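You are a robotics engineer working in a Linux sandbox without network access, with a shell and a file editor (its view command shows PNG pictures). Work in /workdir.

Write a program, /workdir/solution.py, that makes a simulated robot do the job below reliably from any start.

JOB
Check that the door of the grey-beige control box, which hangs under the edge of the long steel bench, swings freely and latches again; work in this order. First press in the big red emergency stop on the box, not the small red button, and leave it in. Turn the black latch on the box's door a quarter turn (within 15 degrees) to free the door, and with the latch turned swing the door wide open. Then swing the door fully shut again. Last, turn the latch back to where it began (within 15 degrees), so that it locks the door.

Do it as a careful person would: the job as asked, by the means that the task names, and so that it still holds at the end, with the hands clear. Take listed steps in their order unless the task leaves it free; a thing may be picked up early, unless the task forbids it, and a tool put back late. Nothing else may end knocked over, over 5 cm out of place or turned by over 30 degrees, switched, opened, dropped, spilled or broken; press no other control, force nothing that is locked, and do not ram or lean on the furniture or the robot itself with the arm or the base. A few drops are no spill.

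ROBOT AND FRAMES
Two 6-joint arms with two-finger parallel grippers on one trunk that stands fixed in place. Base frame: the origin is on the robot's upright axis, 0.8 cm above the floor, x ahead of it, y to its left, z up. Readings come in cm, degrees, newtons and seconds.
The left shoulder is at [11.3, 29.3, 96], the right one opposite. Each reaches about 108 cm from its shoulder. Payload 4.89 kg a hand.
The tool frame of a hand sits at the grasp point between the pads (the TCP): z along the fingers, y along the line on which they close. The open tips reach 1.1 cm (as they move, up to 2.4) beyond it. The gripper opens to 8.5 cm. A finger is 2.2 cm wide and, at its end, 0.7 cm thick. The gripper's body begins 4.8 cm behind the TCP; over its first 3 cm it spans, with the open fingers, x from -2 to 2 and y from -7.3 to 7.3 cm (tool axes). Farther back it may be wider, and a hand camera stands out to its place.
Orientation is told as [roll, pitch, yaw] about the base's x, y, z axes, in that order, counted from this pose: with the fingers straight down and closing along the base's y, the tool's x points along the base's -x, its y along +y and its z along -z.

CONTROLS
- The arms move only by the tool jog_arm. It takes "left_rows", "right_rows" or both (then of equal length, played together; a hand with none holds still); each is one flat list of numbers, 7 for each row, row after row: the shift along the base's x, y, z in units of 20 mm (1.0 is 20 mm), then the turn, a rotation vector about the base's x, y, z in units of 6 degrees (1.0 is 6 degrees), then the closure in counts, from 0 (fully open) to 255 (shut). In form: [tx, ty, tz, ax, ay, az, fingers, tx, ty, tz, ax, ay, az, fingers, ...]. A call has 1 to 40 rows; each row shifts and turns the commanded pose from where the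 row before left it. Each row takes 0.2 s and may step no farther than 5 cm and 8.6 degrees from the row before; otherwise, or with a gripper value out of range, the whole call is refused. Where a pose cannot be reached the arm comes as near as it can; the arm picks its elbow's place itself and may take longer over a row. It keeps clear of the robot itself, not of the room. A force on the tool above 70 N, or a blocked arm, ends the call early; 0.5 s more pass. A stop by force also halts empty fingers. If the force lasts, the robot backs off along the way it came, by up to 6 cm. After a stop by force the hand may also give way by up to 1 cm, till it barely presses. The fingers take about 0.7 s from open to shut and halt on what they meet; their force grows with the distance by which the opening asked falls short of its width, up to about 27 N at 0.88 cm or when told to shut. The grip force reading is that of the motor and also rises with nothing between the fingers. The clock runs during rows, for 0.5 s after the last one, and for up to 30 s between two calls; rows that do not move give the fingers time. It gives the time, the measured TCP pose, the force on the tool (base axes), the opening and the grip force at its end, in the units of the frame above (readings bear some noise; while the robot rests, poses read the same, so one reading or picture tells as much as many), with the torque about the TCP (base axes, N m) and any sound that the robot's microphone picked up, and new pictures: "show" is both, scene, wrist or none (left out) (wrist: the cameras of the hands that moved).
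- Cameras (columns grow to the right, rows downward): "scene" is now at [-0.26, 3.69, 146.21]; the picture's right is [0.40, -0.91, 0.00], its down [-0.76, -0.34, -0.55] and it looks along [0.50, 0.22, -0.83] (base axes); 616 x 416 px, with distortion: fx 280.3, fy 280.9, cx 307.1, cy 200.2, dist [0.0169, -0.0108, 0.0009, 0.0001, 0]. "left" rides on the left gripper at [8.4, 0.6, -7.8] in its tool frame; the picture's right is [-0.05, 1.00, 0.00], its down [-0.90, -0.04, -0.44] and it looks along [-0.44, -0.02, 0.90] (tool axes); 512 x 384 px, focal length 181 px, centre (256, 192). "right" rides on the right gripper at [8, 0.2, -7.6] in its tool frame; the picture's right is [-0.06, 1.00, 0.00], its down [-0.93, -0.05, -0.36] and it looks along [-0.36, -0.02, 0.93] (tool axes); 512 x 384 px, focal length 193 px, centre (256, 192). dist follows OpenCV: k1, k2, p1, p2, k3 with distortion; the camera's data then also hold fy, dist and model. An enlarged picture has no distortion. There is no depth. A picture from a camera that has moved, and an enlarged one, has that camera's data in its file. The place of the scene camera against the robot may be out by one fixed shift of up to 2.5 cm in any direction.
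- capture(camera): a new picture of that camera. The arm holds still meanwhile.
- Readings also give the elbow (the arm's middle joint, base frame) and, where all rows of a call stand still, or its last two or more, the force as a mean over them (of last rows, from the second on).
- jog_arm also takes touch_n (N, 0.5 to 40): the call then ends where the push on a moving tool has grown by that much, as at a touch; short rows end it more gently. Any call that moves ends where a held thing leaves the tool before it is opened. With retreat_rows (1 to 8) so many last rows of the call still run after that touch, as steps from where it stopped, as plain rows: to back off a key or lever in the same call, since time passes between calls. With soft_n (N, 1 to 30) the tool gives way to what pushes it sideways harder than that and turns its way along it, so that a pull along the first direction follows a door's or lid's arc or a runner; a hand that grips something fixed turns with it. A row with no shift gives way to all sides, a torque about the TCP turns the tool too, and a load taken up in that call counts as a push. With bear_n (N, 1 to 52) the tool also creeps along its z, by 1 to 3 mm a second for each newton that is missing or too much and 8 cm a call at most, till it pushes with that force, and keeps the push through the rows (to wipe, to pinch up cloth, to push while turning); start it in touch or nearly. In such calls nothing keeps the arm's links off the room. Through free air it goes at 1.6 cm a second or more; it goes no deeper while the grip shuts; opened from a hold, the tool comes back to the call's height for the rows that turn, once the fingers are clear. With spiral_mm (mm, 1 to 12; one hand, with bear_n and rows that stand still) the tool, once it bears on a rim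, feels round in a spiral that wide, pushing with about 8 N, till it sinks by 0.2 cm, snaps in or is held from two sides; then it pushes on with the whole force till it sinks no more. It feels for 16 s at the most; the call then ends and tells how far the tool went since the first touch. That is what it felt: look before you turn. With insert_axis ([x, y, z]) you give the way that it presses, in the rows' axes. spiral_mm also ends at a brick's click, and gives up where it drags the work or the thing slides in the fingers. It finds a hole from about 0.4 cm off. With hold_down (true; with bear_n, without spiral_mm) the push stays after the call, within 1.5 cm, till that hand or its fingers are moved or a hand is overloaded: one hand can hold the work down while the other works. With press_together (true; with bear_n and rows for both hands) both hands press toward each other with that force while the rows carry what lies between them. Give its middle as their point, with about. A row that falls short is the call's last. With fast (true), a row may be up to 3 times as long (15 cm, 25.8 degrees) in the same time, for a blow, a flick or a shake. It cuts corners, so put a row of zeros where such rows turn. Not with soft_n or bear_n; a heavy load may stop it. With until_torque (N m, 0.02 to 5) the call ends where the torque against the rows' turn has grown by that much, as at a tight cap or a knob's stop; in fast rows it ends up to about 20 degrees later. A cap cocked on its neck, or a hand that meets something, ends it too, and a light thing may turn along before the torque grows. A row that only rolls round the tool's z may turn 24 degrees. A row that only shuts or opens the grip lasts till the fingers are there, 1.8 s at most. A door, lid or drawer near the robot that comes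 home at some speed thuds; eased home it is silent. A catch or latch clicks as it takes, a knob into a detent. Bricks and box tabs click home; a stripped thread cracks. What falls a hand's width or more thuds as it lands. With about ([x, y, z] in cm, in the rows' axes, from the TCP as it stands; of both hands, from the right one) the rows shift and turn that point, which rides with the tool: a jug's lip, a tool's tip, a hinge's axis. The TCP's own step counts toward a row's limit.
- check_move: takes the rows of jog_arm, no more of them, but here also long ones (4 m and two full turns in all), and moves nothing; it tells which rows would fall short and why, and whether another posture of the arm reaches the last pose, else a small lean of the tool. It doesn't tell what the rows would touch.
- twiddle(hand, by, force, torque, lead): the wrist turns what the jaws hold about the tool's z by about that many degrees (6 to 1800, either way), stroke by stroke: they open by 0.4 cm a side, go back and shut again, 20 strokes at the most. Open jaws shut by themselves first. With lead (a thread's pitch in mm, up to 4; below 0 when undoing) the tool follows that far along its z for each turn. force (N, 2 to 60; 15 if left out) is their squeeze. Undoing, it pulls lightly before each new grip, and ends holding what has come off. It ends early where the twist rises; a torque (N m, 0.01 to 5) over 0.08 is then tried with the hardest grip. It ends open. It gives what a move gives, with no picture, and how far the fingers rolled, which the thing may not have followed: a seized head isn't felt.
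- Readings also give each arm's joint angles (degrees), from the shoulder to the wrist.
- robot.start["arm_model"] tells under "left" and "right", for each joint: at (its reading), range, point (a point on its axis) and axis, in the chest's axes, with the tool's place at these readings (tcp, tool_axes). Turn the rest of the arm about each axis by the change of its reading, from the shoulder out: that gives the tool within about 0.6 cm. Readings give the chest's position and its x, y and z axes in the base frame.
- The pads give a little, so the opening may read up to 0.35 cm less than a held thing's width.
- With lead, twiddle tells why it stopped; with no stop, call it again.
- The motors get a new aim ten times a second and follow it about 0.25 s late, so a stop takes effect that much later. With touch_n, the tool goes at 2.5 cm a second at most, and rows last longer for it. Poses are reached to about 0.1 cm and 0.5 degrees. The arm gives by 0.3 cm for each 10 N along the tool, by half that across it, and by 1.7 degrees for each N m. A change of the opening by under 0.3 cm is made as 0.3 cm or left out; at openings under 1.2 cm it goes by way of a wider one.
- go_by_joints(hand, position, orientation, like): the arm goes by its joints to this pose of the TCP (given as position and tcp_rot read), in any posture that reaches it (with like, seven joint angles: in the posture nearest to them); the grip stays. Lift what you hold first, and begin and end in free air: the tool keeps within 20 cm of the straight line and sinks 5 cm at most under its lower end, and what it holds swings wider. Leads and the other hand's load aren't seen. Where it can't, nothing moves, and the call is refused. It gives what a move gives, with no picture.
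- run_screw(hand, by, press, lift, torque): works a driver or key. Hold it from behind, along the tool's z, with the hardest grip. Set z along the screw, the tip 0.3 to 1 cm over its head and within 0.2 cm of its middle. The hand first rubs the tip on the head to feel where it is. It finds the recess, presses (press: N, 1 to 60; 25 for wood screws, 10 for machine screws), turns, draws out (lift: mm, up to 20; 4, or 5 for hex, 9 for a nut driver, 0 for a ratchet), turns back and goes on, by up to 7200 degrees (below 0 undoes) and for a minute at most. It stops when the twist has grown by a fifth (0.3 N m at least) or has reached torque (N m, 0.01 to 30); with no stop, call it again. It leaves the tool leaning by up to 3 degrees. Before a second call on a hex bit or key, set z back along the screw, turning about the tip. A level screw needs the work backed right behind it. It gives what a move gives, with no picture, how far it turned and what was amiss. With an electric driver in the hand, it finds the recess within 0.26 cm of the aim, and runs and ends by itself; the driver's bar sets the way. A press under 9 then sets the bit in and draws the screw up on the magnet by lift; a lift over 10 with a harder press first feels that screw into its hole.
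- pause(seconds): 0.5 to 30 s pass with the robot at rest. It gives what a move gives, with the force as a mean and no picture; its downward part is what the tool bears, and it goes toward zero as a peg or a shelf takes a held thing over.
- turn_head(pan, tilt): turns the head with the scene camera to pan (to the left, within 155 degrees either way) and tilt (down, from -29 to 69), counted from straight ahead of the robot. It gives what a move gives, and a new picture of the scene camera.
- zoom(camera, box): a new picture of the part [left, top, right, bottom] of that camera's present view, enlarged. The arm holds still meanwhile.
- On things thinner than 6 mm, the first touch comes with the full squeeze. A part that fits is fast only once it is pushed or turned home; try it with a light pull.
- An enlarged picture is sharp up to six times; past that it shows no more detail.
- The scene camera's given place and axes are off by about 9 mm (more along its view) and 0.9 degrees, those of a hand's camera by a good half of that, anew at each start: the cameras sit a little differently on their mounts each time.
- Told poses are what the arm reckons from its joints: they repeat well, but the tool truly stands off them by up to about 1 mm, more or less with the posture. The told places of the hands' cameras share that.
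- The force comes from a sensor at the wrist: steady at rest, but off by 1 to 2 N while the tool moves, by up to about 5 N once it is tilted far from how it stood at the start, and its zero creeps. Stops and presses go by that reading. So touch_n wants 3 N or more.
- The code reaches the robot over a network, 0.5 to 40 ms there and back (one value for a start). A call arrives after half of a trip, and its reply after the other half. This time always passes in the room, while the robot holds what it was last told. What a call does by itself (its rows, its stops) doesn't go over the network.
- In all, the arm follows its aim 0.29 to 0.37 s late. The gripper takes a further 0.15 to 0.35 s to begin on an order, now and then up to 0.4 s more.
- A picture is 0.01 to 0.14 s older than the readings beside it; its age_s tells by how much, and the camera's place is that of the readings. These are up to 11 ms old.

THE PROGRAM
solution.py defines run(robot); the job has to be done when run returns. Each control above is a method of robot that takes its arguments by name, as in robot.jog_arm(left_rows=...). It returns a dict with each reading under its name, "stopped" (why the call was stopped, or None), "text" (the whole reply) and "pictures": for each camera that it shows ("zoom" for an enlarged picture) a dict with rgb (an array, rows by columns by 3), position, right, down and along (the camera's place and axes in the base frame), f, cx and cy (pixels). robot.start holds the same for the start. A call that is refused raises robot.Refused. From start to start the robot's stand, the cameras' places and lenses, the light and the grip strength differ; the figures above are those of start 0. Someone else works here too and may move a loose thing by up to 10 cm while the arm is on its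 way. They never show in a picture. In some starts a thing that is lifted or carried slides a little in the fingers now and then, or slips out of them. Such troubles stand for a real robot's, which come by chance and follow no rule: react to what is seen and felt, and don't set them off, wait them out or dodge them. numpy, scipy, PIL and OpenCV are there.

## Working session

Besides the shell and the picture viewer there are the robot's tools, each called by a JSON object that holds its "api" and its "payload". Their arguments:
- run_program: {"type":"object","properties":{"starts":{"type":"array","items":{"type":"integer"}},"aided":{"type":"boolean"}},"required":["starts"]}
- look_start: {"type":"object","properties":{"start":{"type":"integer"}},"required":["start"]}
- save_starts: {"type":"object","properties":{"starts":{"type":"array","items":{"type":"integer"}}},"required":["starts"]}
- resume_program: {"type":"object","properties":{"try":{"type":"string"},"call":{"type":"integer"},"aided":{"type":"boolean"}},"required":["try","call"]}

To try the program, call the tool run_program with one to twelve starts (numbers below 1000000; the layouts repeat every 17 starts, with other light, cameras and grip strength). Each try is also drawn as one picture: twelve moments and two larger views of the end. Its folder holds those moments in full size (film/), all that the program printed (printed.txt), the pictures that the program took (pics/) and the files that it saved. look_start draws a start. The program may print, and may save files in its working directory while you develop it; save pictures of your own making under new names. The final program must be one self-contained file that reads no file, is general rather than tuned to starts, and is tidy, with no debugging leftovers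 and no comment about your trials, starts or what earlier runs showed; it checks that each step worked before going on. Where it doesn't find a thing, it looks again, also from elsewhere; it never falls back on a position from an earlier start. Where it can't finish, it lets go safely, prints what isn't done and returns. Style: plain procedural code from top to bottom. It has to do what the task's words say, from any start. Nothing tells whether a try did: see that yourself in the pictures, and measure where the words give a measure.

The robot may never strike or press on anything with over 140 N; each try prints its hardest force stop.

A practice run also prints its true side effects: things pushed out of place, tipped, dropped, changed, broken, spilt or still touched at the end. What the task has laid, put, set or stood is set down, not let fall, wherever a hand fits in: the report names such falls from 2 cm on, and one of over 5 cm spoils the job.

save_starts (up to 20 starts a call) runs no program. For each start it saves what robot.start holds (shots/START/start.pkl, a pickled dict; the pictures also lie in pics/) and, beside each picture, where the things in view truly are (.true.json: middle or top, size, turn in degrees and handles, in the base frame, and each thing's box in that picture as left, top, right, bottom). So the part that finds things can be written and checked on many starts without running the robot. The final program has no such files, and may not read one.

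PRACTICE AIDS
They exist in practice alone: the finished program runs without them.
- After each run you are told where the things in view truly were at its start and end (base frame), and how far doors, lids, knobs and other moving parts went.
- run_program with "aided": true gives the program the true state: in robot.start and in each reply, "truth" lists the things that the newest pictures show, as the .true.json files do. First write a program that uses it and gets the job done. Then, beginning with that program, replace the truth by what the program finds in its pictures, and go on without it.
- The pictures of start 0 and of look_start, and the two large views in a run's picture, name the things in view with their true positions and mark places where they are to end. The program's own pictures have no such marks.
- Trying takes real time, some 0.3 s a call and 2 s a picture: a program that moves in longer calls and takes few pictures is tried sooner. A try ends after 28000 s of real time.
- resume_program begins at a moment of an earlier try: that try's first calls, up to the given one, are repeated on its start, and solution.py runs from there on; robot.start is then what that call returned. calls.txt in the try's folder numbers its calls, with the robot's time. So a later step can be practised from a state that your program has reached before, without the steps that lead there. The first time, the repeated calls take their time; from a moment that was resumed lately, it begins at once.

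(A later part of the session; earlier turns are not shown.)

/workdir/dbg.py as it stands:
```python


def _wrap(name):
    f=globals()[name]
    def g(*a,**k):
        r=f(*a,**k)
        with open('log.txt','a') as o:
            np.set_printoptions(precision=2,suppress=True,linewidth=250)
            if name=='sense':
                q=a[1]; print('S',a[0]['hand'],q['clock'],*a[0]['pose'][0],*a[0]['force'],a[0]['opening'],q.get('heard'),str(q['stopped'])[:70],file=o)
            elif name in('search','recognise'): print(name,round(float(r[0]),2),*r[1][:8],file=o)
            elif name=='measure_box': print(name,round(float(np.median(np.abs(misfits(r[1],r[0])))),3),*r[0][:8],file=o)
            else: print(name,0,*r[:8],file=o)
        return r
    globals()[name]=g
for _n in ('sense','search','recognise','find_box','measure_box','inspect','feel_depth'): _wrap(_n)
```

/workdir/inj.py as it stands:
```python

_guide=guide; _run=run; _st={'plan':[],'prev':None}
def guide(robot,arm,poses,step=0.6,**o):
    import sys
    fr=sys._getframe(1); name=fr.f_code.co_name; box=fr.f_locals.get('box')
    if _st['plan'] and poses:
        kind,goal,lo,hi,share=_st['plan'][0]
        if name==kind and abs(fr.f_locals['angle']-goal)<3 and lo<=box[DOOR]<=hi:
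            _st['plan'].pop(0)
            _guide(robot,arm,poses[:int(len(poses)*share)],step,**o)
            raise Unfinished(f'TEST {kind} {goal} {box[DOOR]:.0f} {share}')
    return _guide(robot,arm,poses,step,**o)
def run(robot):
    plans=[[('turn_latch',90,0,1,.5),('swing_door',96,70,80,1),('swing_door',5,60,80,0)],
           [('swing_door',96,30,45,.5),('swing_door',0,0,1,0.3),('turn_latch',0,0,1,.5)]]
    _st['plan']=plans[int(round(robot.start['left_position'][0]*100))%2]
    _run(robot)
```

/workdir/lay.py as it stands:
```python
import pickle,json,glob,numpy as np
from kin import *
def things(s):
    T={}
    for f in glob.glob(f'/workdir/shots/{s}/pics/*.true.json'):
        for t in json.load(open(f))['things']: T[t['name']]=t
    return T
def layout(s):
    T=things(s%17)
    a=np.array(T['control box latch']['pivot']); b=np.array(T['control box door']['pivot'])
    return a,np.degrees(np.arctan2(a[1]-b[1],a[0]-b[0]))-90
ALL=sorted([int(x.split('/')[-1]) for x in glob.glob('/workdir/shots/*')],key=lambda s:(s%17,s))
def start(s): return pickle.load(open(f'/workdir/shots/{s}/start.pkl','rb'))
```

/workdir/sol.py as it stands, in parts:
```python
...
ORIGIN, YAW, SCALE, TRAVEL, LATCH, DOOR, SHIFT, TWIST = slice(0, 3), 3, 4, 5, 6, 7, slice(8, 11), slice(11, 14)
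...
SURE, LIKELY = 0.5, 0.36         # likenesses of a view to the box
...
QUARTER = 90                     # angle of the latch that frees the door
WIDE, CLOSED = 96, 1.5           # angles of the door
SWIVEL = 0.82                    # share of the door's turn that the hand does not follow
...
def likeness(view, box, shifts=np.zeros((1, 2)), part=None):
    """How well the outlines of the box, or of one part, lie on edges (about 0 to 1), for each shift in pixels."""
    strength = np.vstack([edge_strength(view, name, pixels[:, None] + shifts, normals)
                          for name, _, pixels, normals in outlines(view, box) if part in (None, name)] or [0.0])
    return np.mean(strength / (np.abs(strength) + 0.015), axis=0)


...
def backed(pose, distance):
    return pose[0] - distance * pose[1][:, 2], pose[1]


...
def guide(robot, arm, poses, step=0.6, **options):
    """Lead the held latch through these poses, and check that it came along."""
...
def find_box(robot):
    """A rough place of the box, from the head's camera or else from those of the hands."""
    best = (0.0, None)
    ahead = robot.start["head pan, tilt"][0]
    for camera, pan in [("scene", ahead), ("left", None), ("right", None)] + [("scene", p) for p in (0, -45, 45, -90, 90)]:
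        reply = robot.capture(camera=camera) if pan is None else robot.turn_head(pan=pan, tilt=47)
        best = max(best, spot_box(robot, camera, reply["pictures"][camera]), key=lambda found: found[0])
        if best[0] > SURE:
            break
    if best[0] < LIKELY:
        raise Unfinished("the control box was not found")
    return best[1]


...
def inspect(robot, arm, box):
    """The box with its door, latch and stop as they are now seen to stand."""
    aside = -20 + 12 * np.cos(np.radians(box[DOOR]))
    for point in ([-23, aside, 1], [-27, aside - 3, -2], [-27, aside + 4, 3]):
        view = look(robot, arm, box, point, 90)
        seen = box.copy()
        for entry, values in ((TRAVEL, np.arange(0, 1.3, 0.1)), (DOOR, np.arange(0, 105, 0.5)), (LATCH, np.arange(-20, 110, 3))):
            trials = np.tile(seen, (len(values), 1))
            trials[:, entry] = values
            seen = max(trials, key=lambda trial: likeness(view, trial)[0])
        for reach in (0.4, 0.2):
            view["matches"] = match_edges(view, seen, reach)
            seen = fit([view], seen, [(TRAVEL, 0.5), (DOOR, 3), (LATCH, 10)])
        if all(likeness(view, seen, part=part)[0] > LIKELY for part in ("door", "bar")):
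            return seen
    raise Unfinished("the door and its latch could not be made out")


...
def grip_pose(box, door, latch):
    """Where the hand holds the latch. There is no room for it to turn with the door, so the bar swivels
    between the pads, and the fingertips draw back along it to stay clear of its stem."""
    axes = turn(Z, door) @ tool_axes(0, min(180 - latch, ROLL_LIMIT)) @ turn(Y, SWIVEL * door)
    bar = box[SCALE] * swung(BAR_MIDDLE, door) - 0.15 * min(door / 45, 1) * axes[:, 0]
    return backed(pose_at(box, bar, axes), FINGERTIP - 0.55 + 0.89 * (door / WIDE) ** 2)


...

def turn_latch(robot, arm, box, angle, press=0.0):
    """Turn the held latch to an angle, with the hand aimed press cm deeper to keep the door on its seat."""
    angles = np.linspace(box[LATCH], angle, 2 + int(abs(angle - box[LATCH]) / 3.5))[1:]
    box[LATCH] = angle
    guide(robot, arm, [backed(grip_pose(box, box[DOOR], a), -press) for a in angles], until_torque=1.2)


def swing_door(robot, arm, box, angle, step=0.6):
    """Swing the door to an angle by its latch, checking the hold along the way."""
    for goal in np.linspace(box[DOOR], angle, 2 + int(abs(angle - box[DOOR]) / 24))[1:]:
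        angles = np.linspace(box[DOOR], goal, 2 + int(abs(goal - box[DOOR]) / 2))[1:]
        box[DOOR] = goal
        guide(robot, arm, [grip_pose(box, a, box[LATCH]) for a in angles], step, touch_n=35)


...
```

View /workdir/v/a.png

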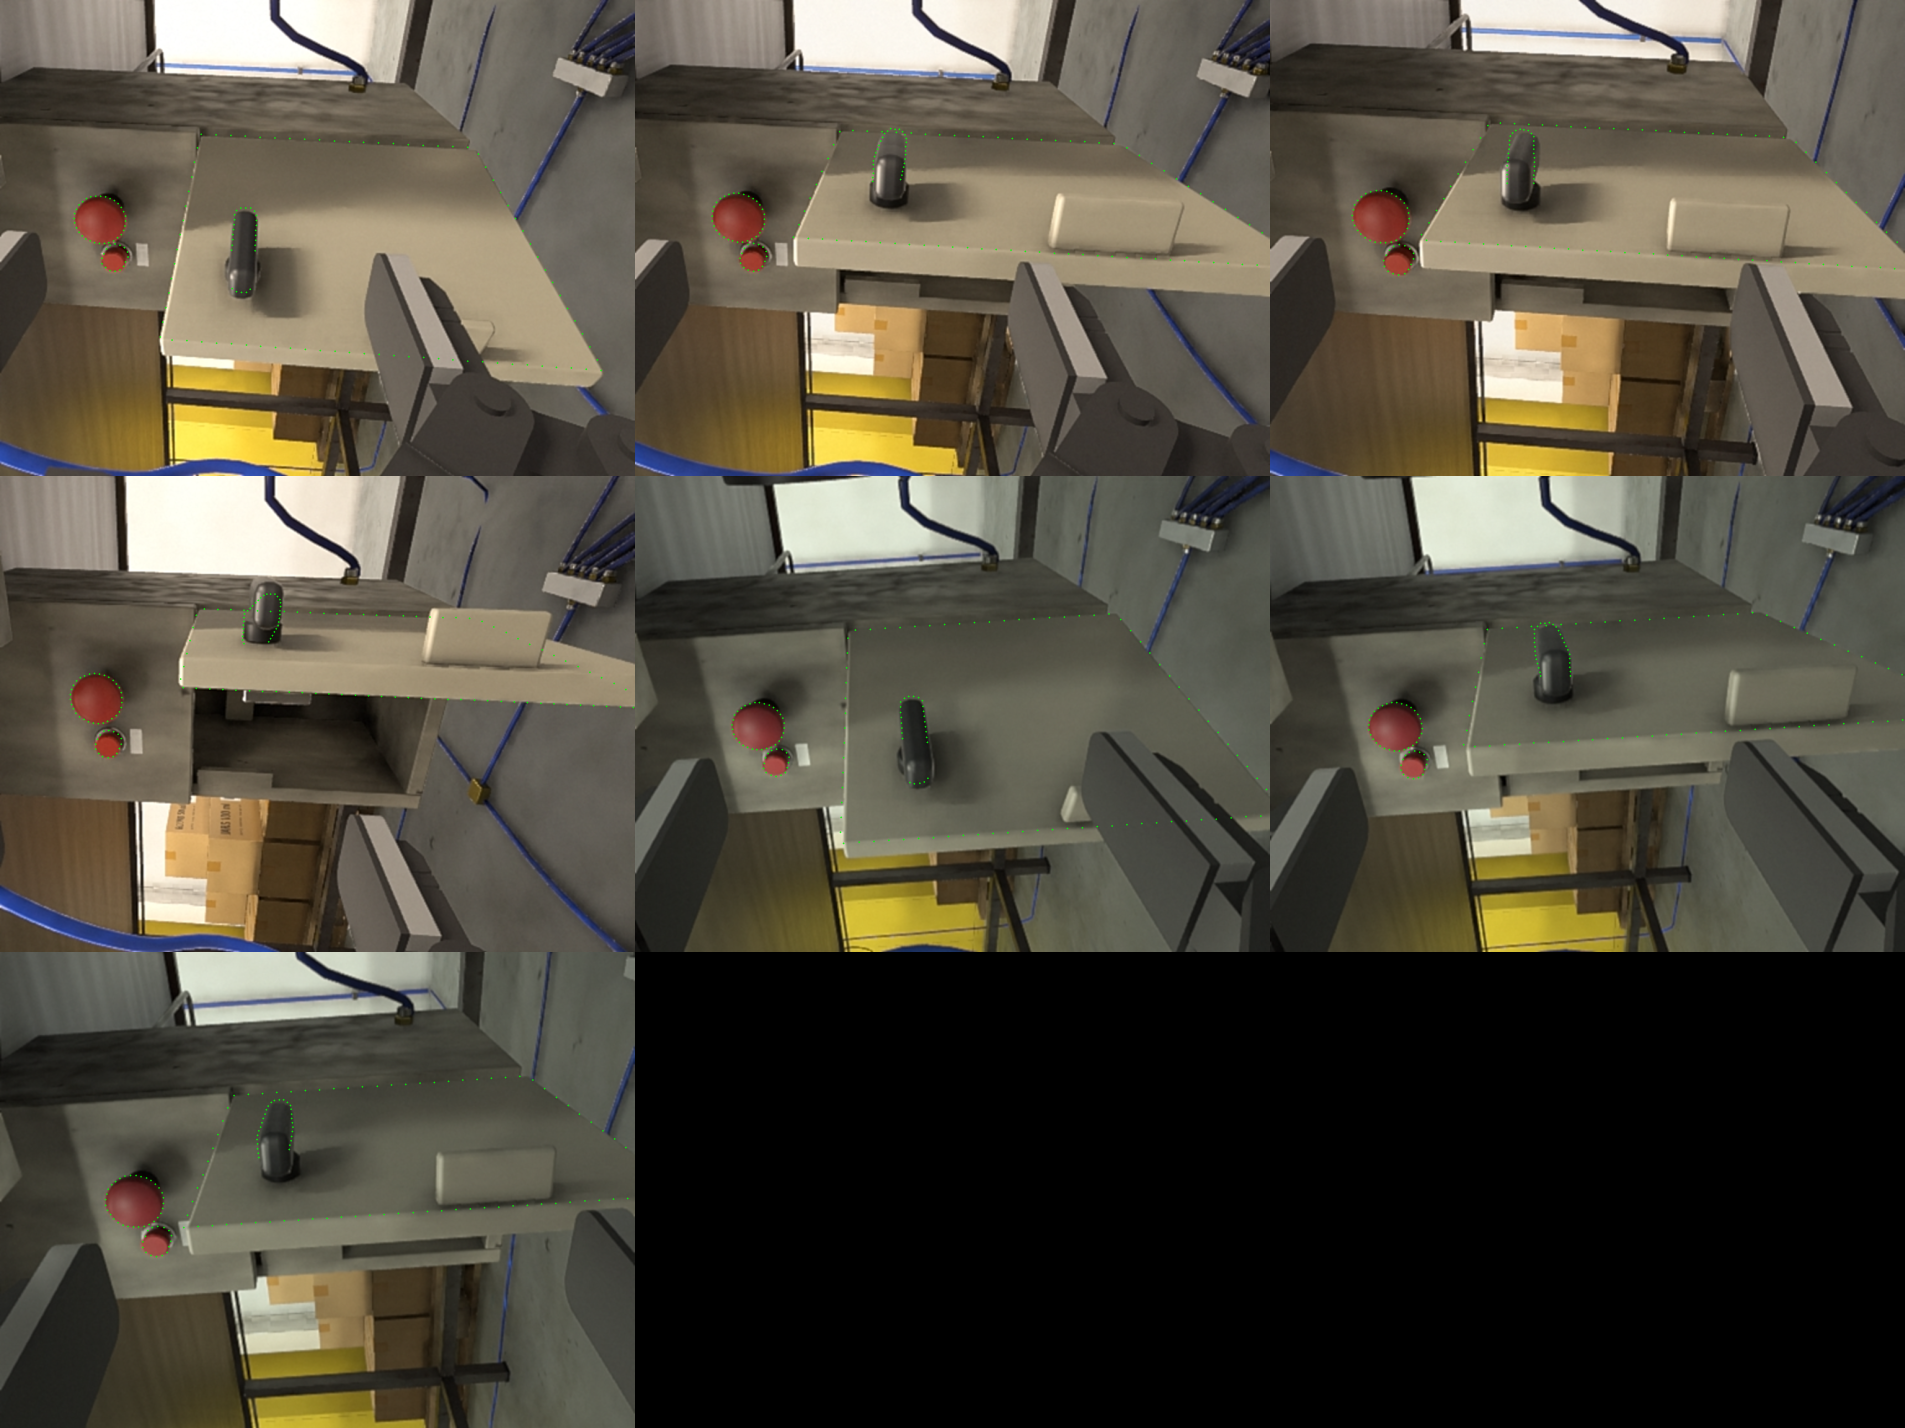

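```bash
cd /workdir && python3 - <<'E'
s=open('sol.py').read()
s=s.replace('''        if all(likeness(view, seen, part=part)[0] > LIKELY for part in ("door", "bar")):
''','''        end_on = seen[DOOR] > 70
        if end_on:
            seen[LATCH] = box[LATCH]
        if likeness(view, seen)[0] > LIKELY and (end_on or likeness(view, seen, part="bar")[0] > LIKELY):
''')
s=s.replace('''    """The box with its door, latch and stop as they are now seen to stand."""''','''    """The box with its door, latch and stop as they are now seen to stand. On a wide open door the bar is
    seen end on and hides its angle, so there it is taken to be as the hand left it."""''')
s=s.replace("[-27, aside + 4, 3]","[-27, aside + 1, 4]")
open('sol.py','w').write(s)
E
cat > pull.py <<'E'

_work=work_door
def work_door(robot,arm,box,began,todo):
    _work(robot,arm,box,began,todo)
    p0=grip_pose(box,0,box[LATCH]); inward=p0[1][:,2]
    for d in np.arange(0,1.3,0.15):
        guide(robot,arm,[backed(p0,d)])
        f=(arm['force']-arm['unloaded'])@inward
        print('TEST pull',round(d,2),'went',round((p0[0]-arm['pose'][0])@inward,2),'force',round(f,1))
        if f>8: break
    guide(robot,arm,[p0])
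E
cat sol.py dbg.py inj.py pull.py > solution.py
```

```text
(no output)
```

{"api": "run_program", "payload": {"starts": [14,23]}}

```text
start 14: the program ran to its end; ended at 310 s after 100 calls; force stops 0; side effects: none; picture: runs/013_start14/film.png
truly, at the start (base frame, cm): line control box emergency stop middle [71.2, -4.8, 62.2], slid to 0.0 (shut 0.0, open 0.9); control box latch middle [73.0, 1.7, 51.4], turned to 0.0 degrees (shut 0.0, open 90.0); control box door middle [74.7, -2.5, 45.2], turned to 0.0 degrees (shut 0.0, open 100.0); snapped rubber band middle [63.1, 15.7, 79.4]; carton blank middle [73.6, -37.4, 79.5], turned -83.0 degrees; carton blank middle [73.7, -38.3, 79.8], turned -83.0 degrees; carton blank middle [75.7, -22.1, 79.9], turned -164.0 degrees; carton blank middle [75.7, -21.9, 79.7], turned -167.0 degrees; carton blank middle [75.6, -21.6, 79.5], turned -170.0 degrees; carton blank middle [75.6, -21.3, 79.3], turned -173.0 degrees; snapped rubber band middle [76.8, 15.0, 79.3]; tape measure middle [69.0, 33.2, 80.9], turned 146.0 degrees; card scrap middle [64.4, 40.5, 79.2], turned 6.0 degrees; carton blank middle [89.0, -35.0, 79.3], turned -134.0 degrees; carton blank middle [89.4, -35.2, 79.5], turned -139.0 degrees; carton blank middle [81.7, -53.5, 79.4], turned -164.0 degrees
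truly, at the end (base frame, cm): line control box emergency stop middle [72.1, -4.8, 62.2], slid to 0.9 (shut 0.0, open 0.9); control box latch middle [73.0, 1.7, 51.4], turned to 5.8 degrees (shut 0.0, open 90.0); control box door middle [74.7, -2.5, 45.2], turned to 0.0 degrees (shut 0.0, open 100.0); line drive button middle [73.0, -0.2, 61.9], slid to -0.0 (shut 0.0, open 0.4); snapped rubber band middle [63.1, 15.7, 79.4]; cardboard pad middle [76.4, -0.1, 79.4], turned -177.0 degrees; carton blank middle [75.6, -21.3, 79.3], turned -173.0 degrees; carton blank middle [75.6, -21.6, 79.5], turned -170.0 degrees; carton blank middle [75.7, -21.9, 79.7], turned -167.0 degrees; carton blank middle [75.7, -22.1, 79.9], turned -164.0 degrees; snapped rubber band middle [76.8, 15.0, 79.3]; drive shaft middle [71.2, -46.8, 59.1], turned to 0.0 degrees (shut 0.0, open 360.0); card scrap middle [64.4, 40.5, 79.2], turned 6.0 degrees
truly, parts that move: line control box emergency stop slides from 0 (shut) to 9 (open) mm: 0 at the start, 0 to 9 on the way, 9 at the end; control box latch turns from 0 (shut) to 90 (open) degrees: 0 at the start, 0 to 89.9 on the way, 5.8 at the end; control box door turns from 0 (shut) to 100 (open) degrees: 0 at the start, 0 to 95.5 on the way, 0 at the end; drive shaft turns from 0 (shut) to 360 (open) degrees: 0 at the start, 0 to 0 on the way, 0 at the end; line drive button slides from 0 (shut) to 4 (open) mm: -0 at the start, -0 to -0 on the way, -0 at the end
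Letting go to look again: TEST turn_latch 90 0 0.5
Letting go to look again: TEST swing_door 96 77 1
Letting go to look again: TEST swing_door 5 73 0
TEST pull 0.0 went 0.13 force -4.3
TEST pull 0.15 went 0.13 force 0.1
TEST pull 0.3 went 0.13 force 1.7
TEST pull 0.45 went 0.2 force 4.0
TEST pull 0.6 went 0.21 force 9.5
Done: stop in by 0.9 cm, door at 0.4 degrees, latch at 6.3.

start 23: the program ran to its end; ended at 312 s after 102 calls; force stops 0; side effects: none; picture: runs/013_start23/film.png
truly, at the start (base frame, cm): line control box emergency stop middle [71.6, -60.9, 62.8], slid to 0.0 (shut 0.0, open 0.9); control box latch middle [78.0, -58.5, 52.0], turned to 0.0 degrees (shut 0.0, open 90.0); control box door middle [75.6, -62.4, 45.7], turned to 0.0 degrees (shut 0.0, open 100.0); carton blank middle [46.9, -82.3, 80.1], turned -137.0 degrees; carton blank middle [46.2, -82.8, 80.3], turned -137.0 degrees; carton blank middle [46.8, -82.9, 79.8], turned -138.0 degrees; carton blank middle [60.4, -74.9, 80.4], turned 142.0 degrees; carton blank middle [60.6, -74.7, 80.3], turned 139.0 degrees; carton blank middle [60.8, -74.5, 80.1], turned 136.0 degrees; carton blank middle [61.0, -74.3, 79.9], turned 134.0 degrees; carton blank middle [54.7, -88.2, 79.9], turned 140.0 degrees; carton blank middle [54.5, -88.7, 80.1], turned 136.0 degrees; drive shaft middle [37.9, -85.9, 59.7], turned to 0.0 degrees (shut 0.0, open 360.0); cardboard pad middle [78.6, -62.3, 80.0], turned 129.0 degrees; carton blank middle [37.6, -99.6, 79.9], turned 154.0 degrees
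truly, at the end (base frame, cm): line control box emergency stop middle [72.2, -61.6, 62.8], slid to 0.9 (shut 0.0, open 0.9); control box latch middle [78.0, -58.5, 52.0], turned to 6.1 degrees (shut 0.0, open 90.0); control box door middle [75.6, -62.4, 45.7], turned to 0.0 degrees (shut 0.0, open 100.0); line drive button middle [76.4, -59.7, 62.5], slid to -0.0 (shut 0.0, open 0.4); cardboard pad middle [78.6, -62.3, 80.0], turned 129.0 degrees; carton blank middle [61.0, -74.3, 79.9], turned 134.0 degrees; carton blank middle [60.8, -74.5, 80.1], turned 136.0 degrees; carton blank middle [60.6, -74.7, 80.3], turned 139.0 degrees; carton blank middle [60.4, -74.9, 80.4], turned 142.0 degrees; drive shaft middle [37.9, -85.9, 59.7], turned to 0.0 degrees (shut 0.0, open 360.0)
truly, parts that move: line control box emergency stop slides from 0 (shut) to 9 (open) mm: 0 at the start, 0 to 9 on the way, 9 at the end; control box latch turns from 0 (shut) to 90 (open) degrees: 0 at the start, 0 to 90 on the way, 6.1 at the end; control box door turns from 0 (shut) to 100 (open) degrees: 0 at the start, 0 to 94.4 on the way, 0 at the end; drive shaft turns from 0 (shut) to 360 (open) degrees: 0 at the start, 0 to 0 on the way, 0 at the end; line drive button slides from 0 (shut) to 4 (open) mm: -0 at the start, -0 to -0 on the way, -0 at the end; line control box isolator switch turns from 0 (shut) to 90 (open) degrees: 90 at the start, 90 to 90 on the way, 90 at the end
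Letting go to look again: TEST turn_latch 90 0 0.5
Letting go to look again: TEST swing_door 96 77 1
Letting go to look again: TEST swing_door 5 73 0
TEST pull 0.0 went -0.09 force -3.2
TEST pull 0.15 went -0.03 force 1.5
TEST pull 0.3 went 0.03 force 4.6
TEST pull 0.45 went 0.03 force 6.4
TEST pull 0.6 went 0.04 force 8.7
Done: stop in by 0.9 cm, door at 0.6 degrees, latch at 6.3.
```

```bash
cd /workdir && python3 - <<'E'
s=open('sol.py').read()
old=s[s.index("def turn_latch"):s.index("def swing_door")]
new='''def turn_latch(robot, arm, box, angle, press=0.0):
    """Turn the held latch to an angle. The hand begins press cm deeper, to keep the door on its seat."""
    steps = np.linspace((box[LATCH], press), (angle, 0), 2 + int(abs(angle - box[LATCH]) / 3.5))[1:]
    box[LATCH] = angle
    guide(robot, arm, [backed(grip_pose(box, box[DOOR], a), -deeper) for a, deeper in steps], until_torque=1.2)


'''
s=s.replace(old,new).replace("WIDE, CLOSED = 96, 1.5           #","WIDE, CLOSED = 96, 2             #")
open('sol.py','w').write(s)
E
python3 -c "
from lay import *
P=np.array([[*start(s)['left_position'],*start(s)['right_position'],*start(s)['head pan, tilt'],*start(s)['left_tcp_rot'],*start(s)['right_tcp_rot']] for s in ALL])
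np.set_printoptions(precision=1,suppress=True,linewidth=200)
print(P.min(0));print(P.max(0)); print(P[np.argsort(P[:,1])][:, :8][[0,1,2,3,4,5,-3,-2,-1]])"; python3 -m pyflakes sol.py 2>&1 | head; awk 'length>120' sol.py; cp sol.py solution.py
```

```text
[ 44.1 -10.4  76.6  39.  -67.1  76.  -55.5  39.4  -0.1  -0.1  -0.2  -0.1   0.   -0.2]
[69.  59.5 86.8 74.6  5.6 86.1 37.3 67.5  0.1  0.1  0.1  0.   0.1  0.1]
[[ 58.9 -10.4  83.8  40.2 -57.3  81.4 -55.5  61.2]
 [ 55.3  -9.7  86.8  41.8 -50.1  81.5 -39.4  41.9]
 [ 55.5  -7.7  84.4  42.8 -44.6  84.3 -55.2  50.6]
 [ 56.1  -1.5  85.9  43.4 -67.1  85.5 -35.5  53.7]
 [ 56.   -0.8  85.7  39.  -47.   82.3 -21.1  50. ]
 [ 62.8  15.8  82.   57.  -26.5  80.7 -17.7  51.7]
 [ 45.1  52.8  80.   60.    5.   77.9  11.1  57.3]
 [ 46.8  57.4  83.9  65.4  -2.6  77.1   2.6  55. ]
 [ 44.1  59.5  79.9  55.8   5.6  84.9  37.3  67.5]]
python3.13: No module named pyflakes
    for camera, pan in [("scene", ahead), ("left", None), ("right", None)] + [("scene", p) for p in (0, -45, 45, -90, 90)]:
        for entry, values in ((TRAVEL, np.arange(0, 1.3, 0.1)), (DOOR, np.arange(0, 105, 0.5)), (LATCH, np.arange(-20, 110, 3))):
```

```bash
cd /workdir && python3 - <<'E'
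s=open('sol.py').read()
s=s.replace('''    ahead = robot.start["head pan, tilt"][0]
    for camera, pan in [("scene", ahead), ("left", None), ("right", None)] + [("scene", p) for p in (0, -45, 45, -90, 90)]:
''','''    looks = [("scene", robot.start["head pan, tilt"][0]), ("left", None), ("right", None)]
    looks += [("scene", pan) for pan in (0, -45, 45, -90, 90)]
    for camera, pan in looks:
''')
s=s.replace('''        for entry, values in ((TRAVEL, np.arange(0, 1.3, 0.1)), (DOOR, np.arange(0, 105, 0.5)), (LATCH, np.arange(-20, 110, 3))):
''','''        for entry, values in ranges.items():
''')
s=s.replace('''    aside = -20 + 12''','''    ranges = {TRAVEL: np.arange(0, 1.3, 0.1), DOOR: np.arange(0, 105, 0.5), LATCH: np.arange(-20, 110, 3)}
    aside = -20 + 12''')
open('sol.py','w').write(s)
E
cp sol.py solution.py; python3 -c "import solution"; awk 'length>120' solution.py; grep -n "open(\|TEST\|truth\|log.txt" solution.py; wc -l solution.py; md5sum solution.py; python3 -c "print([(s,s%17) for s in [5100,12343,20777,31416,45053,58008,64221,77777,81234,99001,123456,250007]])"
```

```text
583 solution.py
3303c1ef0e97b5ee25051fd51d755659  solution.py
[(5100, 0), (12343, 1), (20777, 3), (31416, 0), (45053, 3), (58008, 4), (64221, 12), (77777, 2), (81234, 8), (99001, 10), (123456, 2), (250007, 5)]
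```

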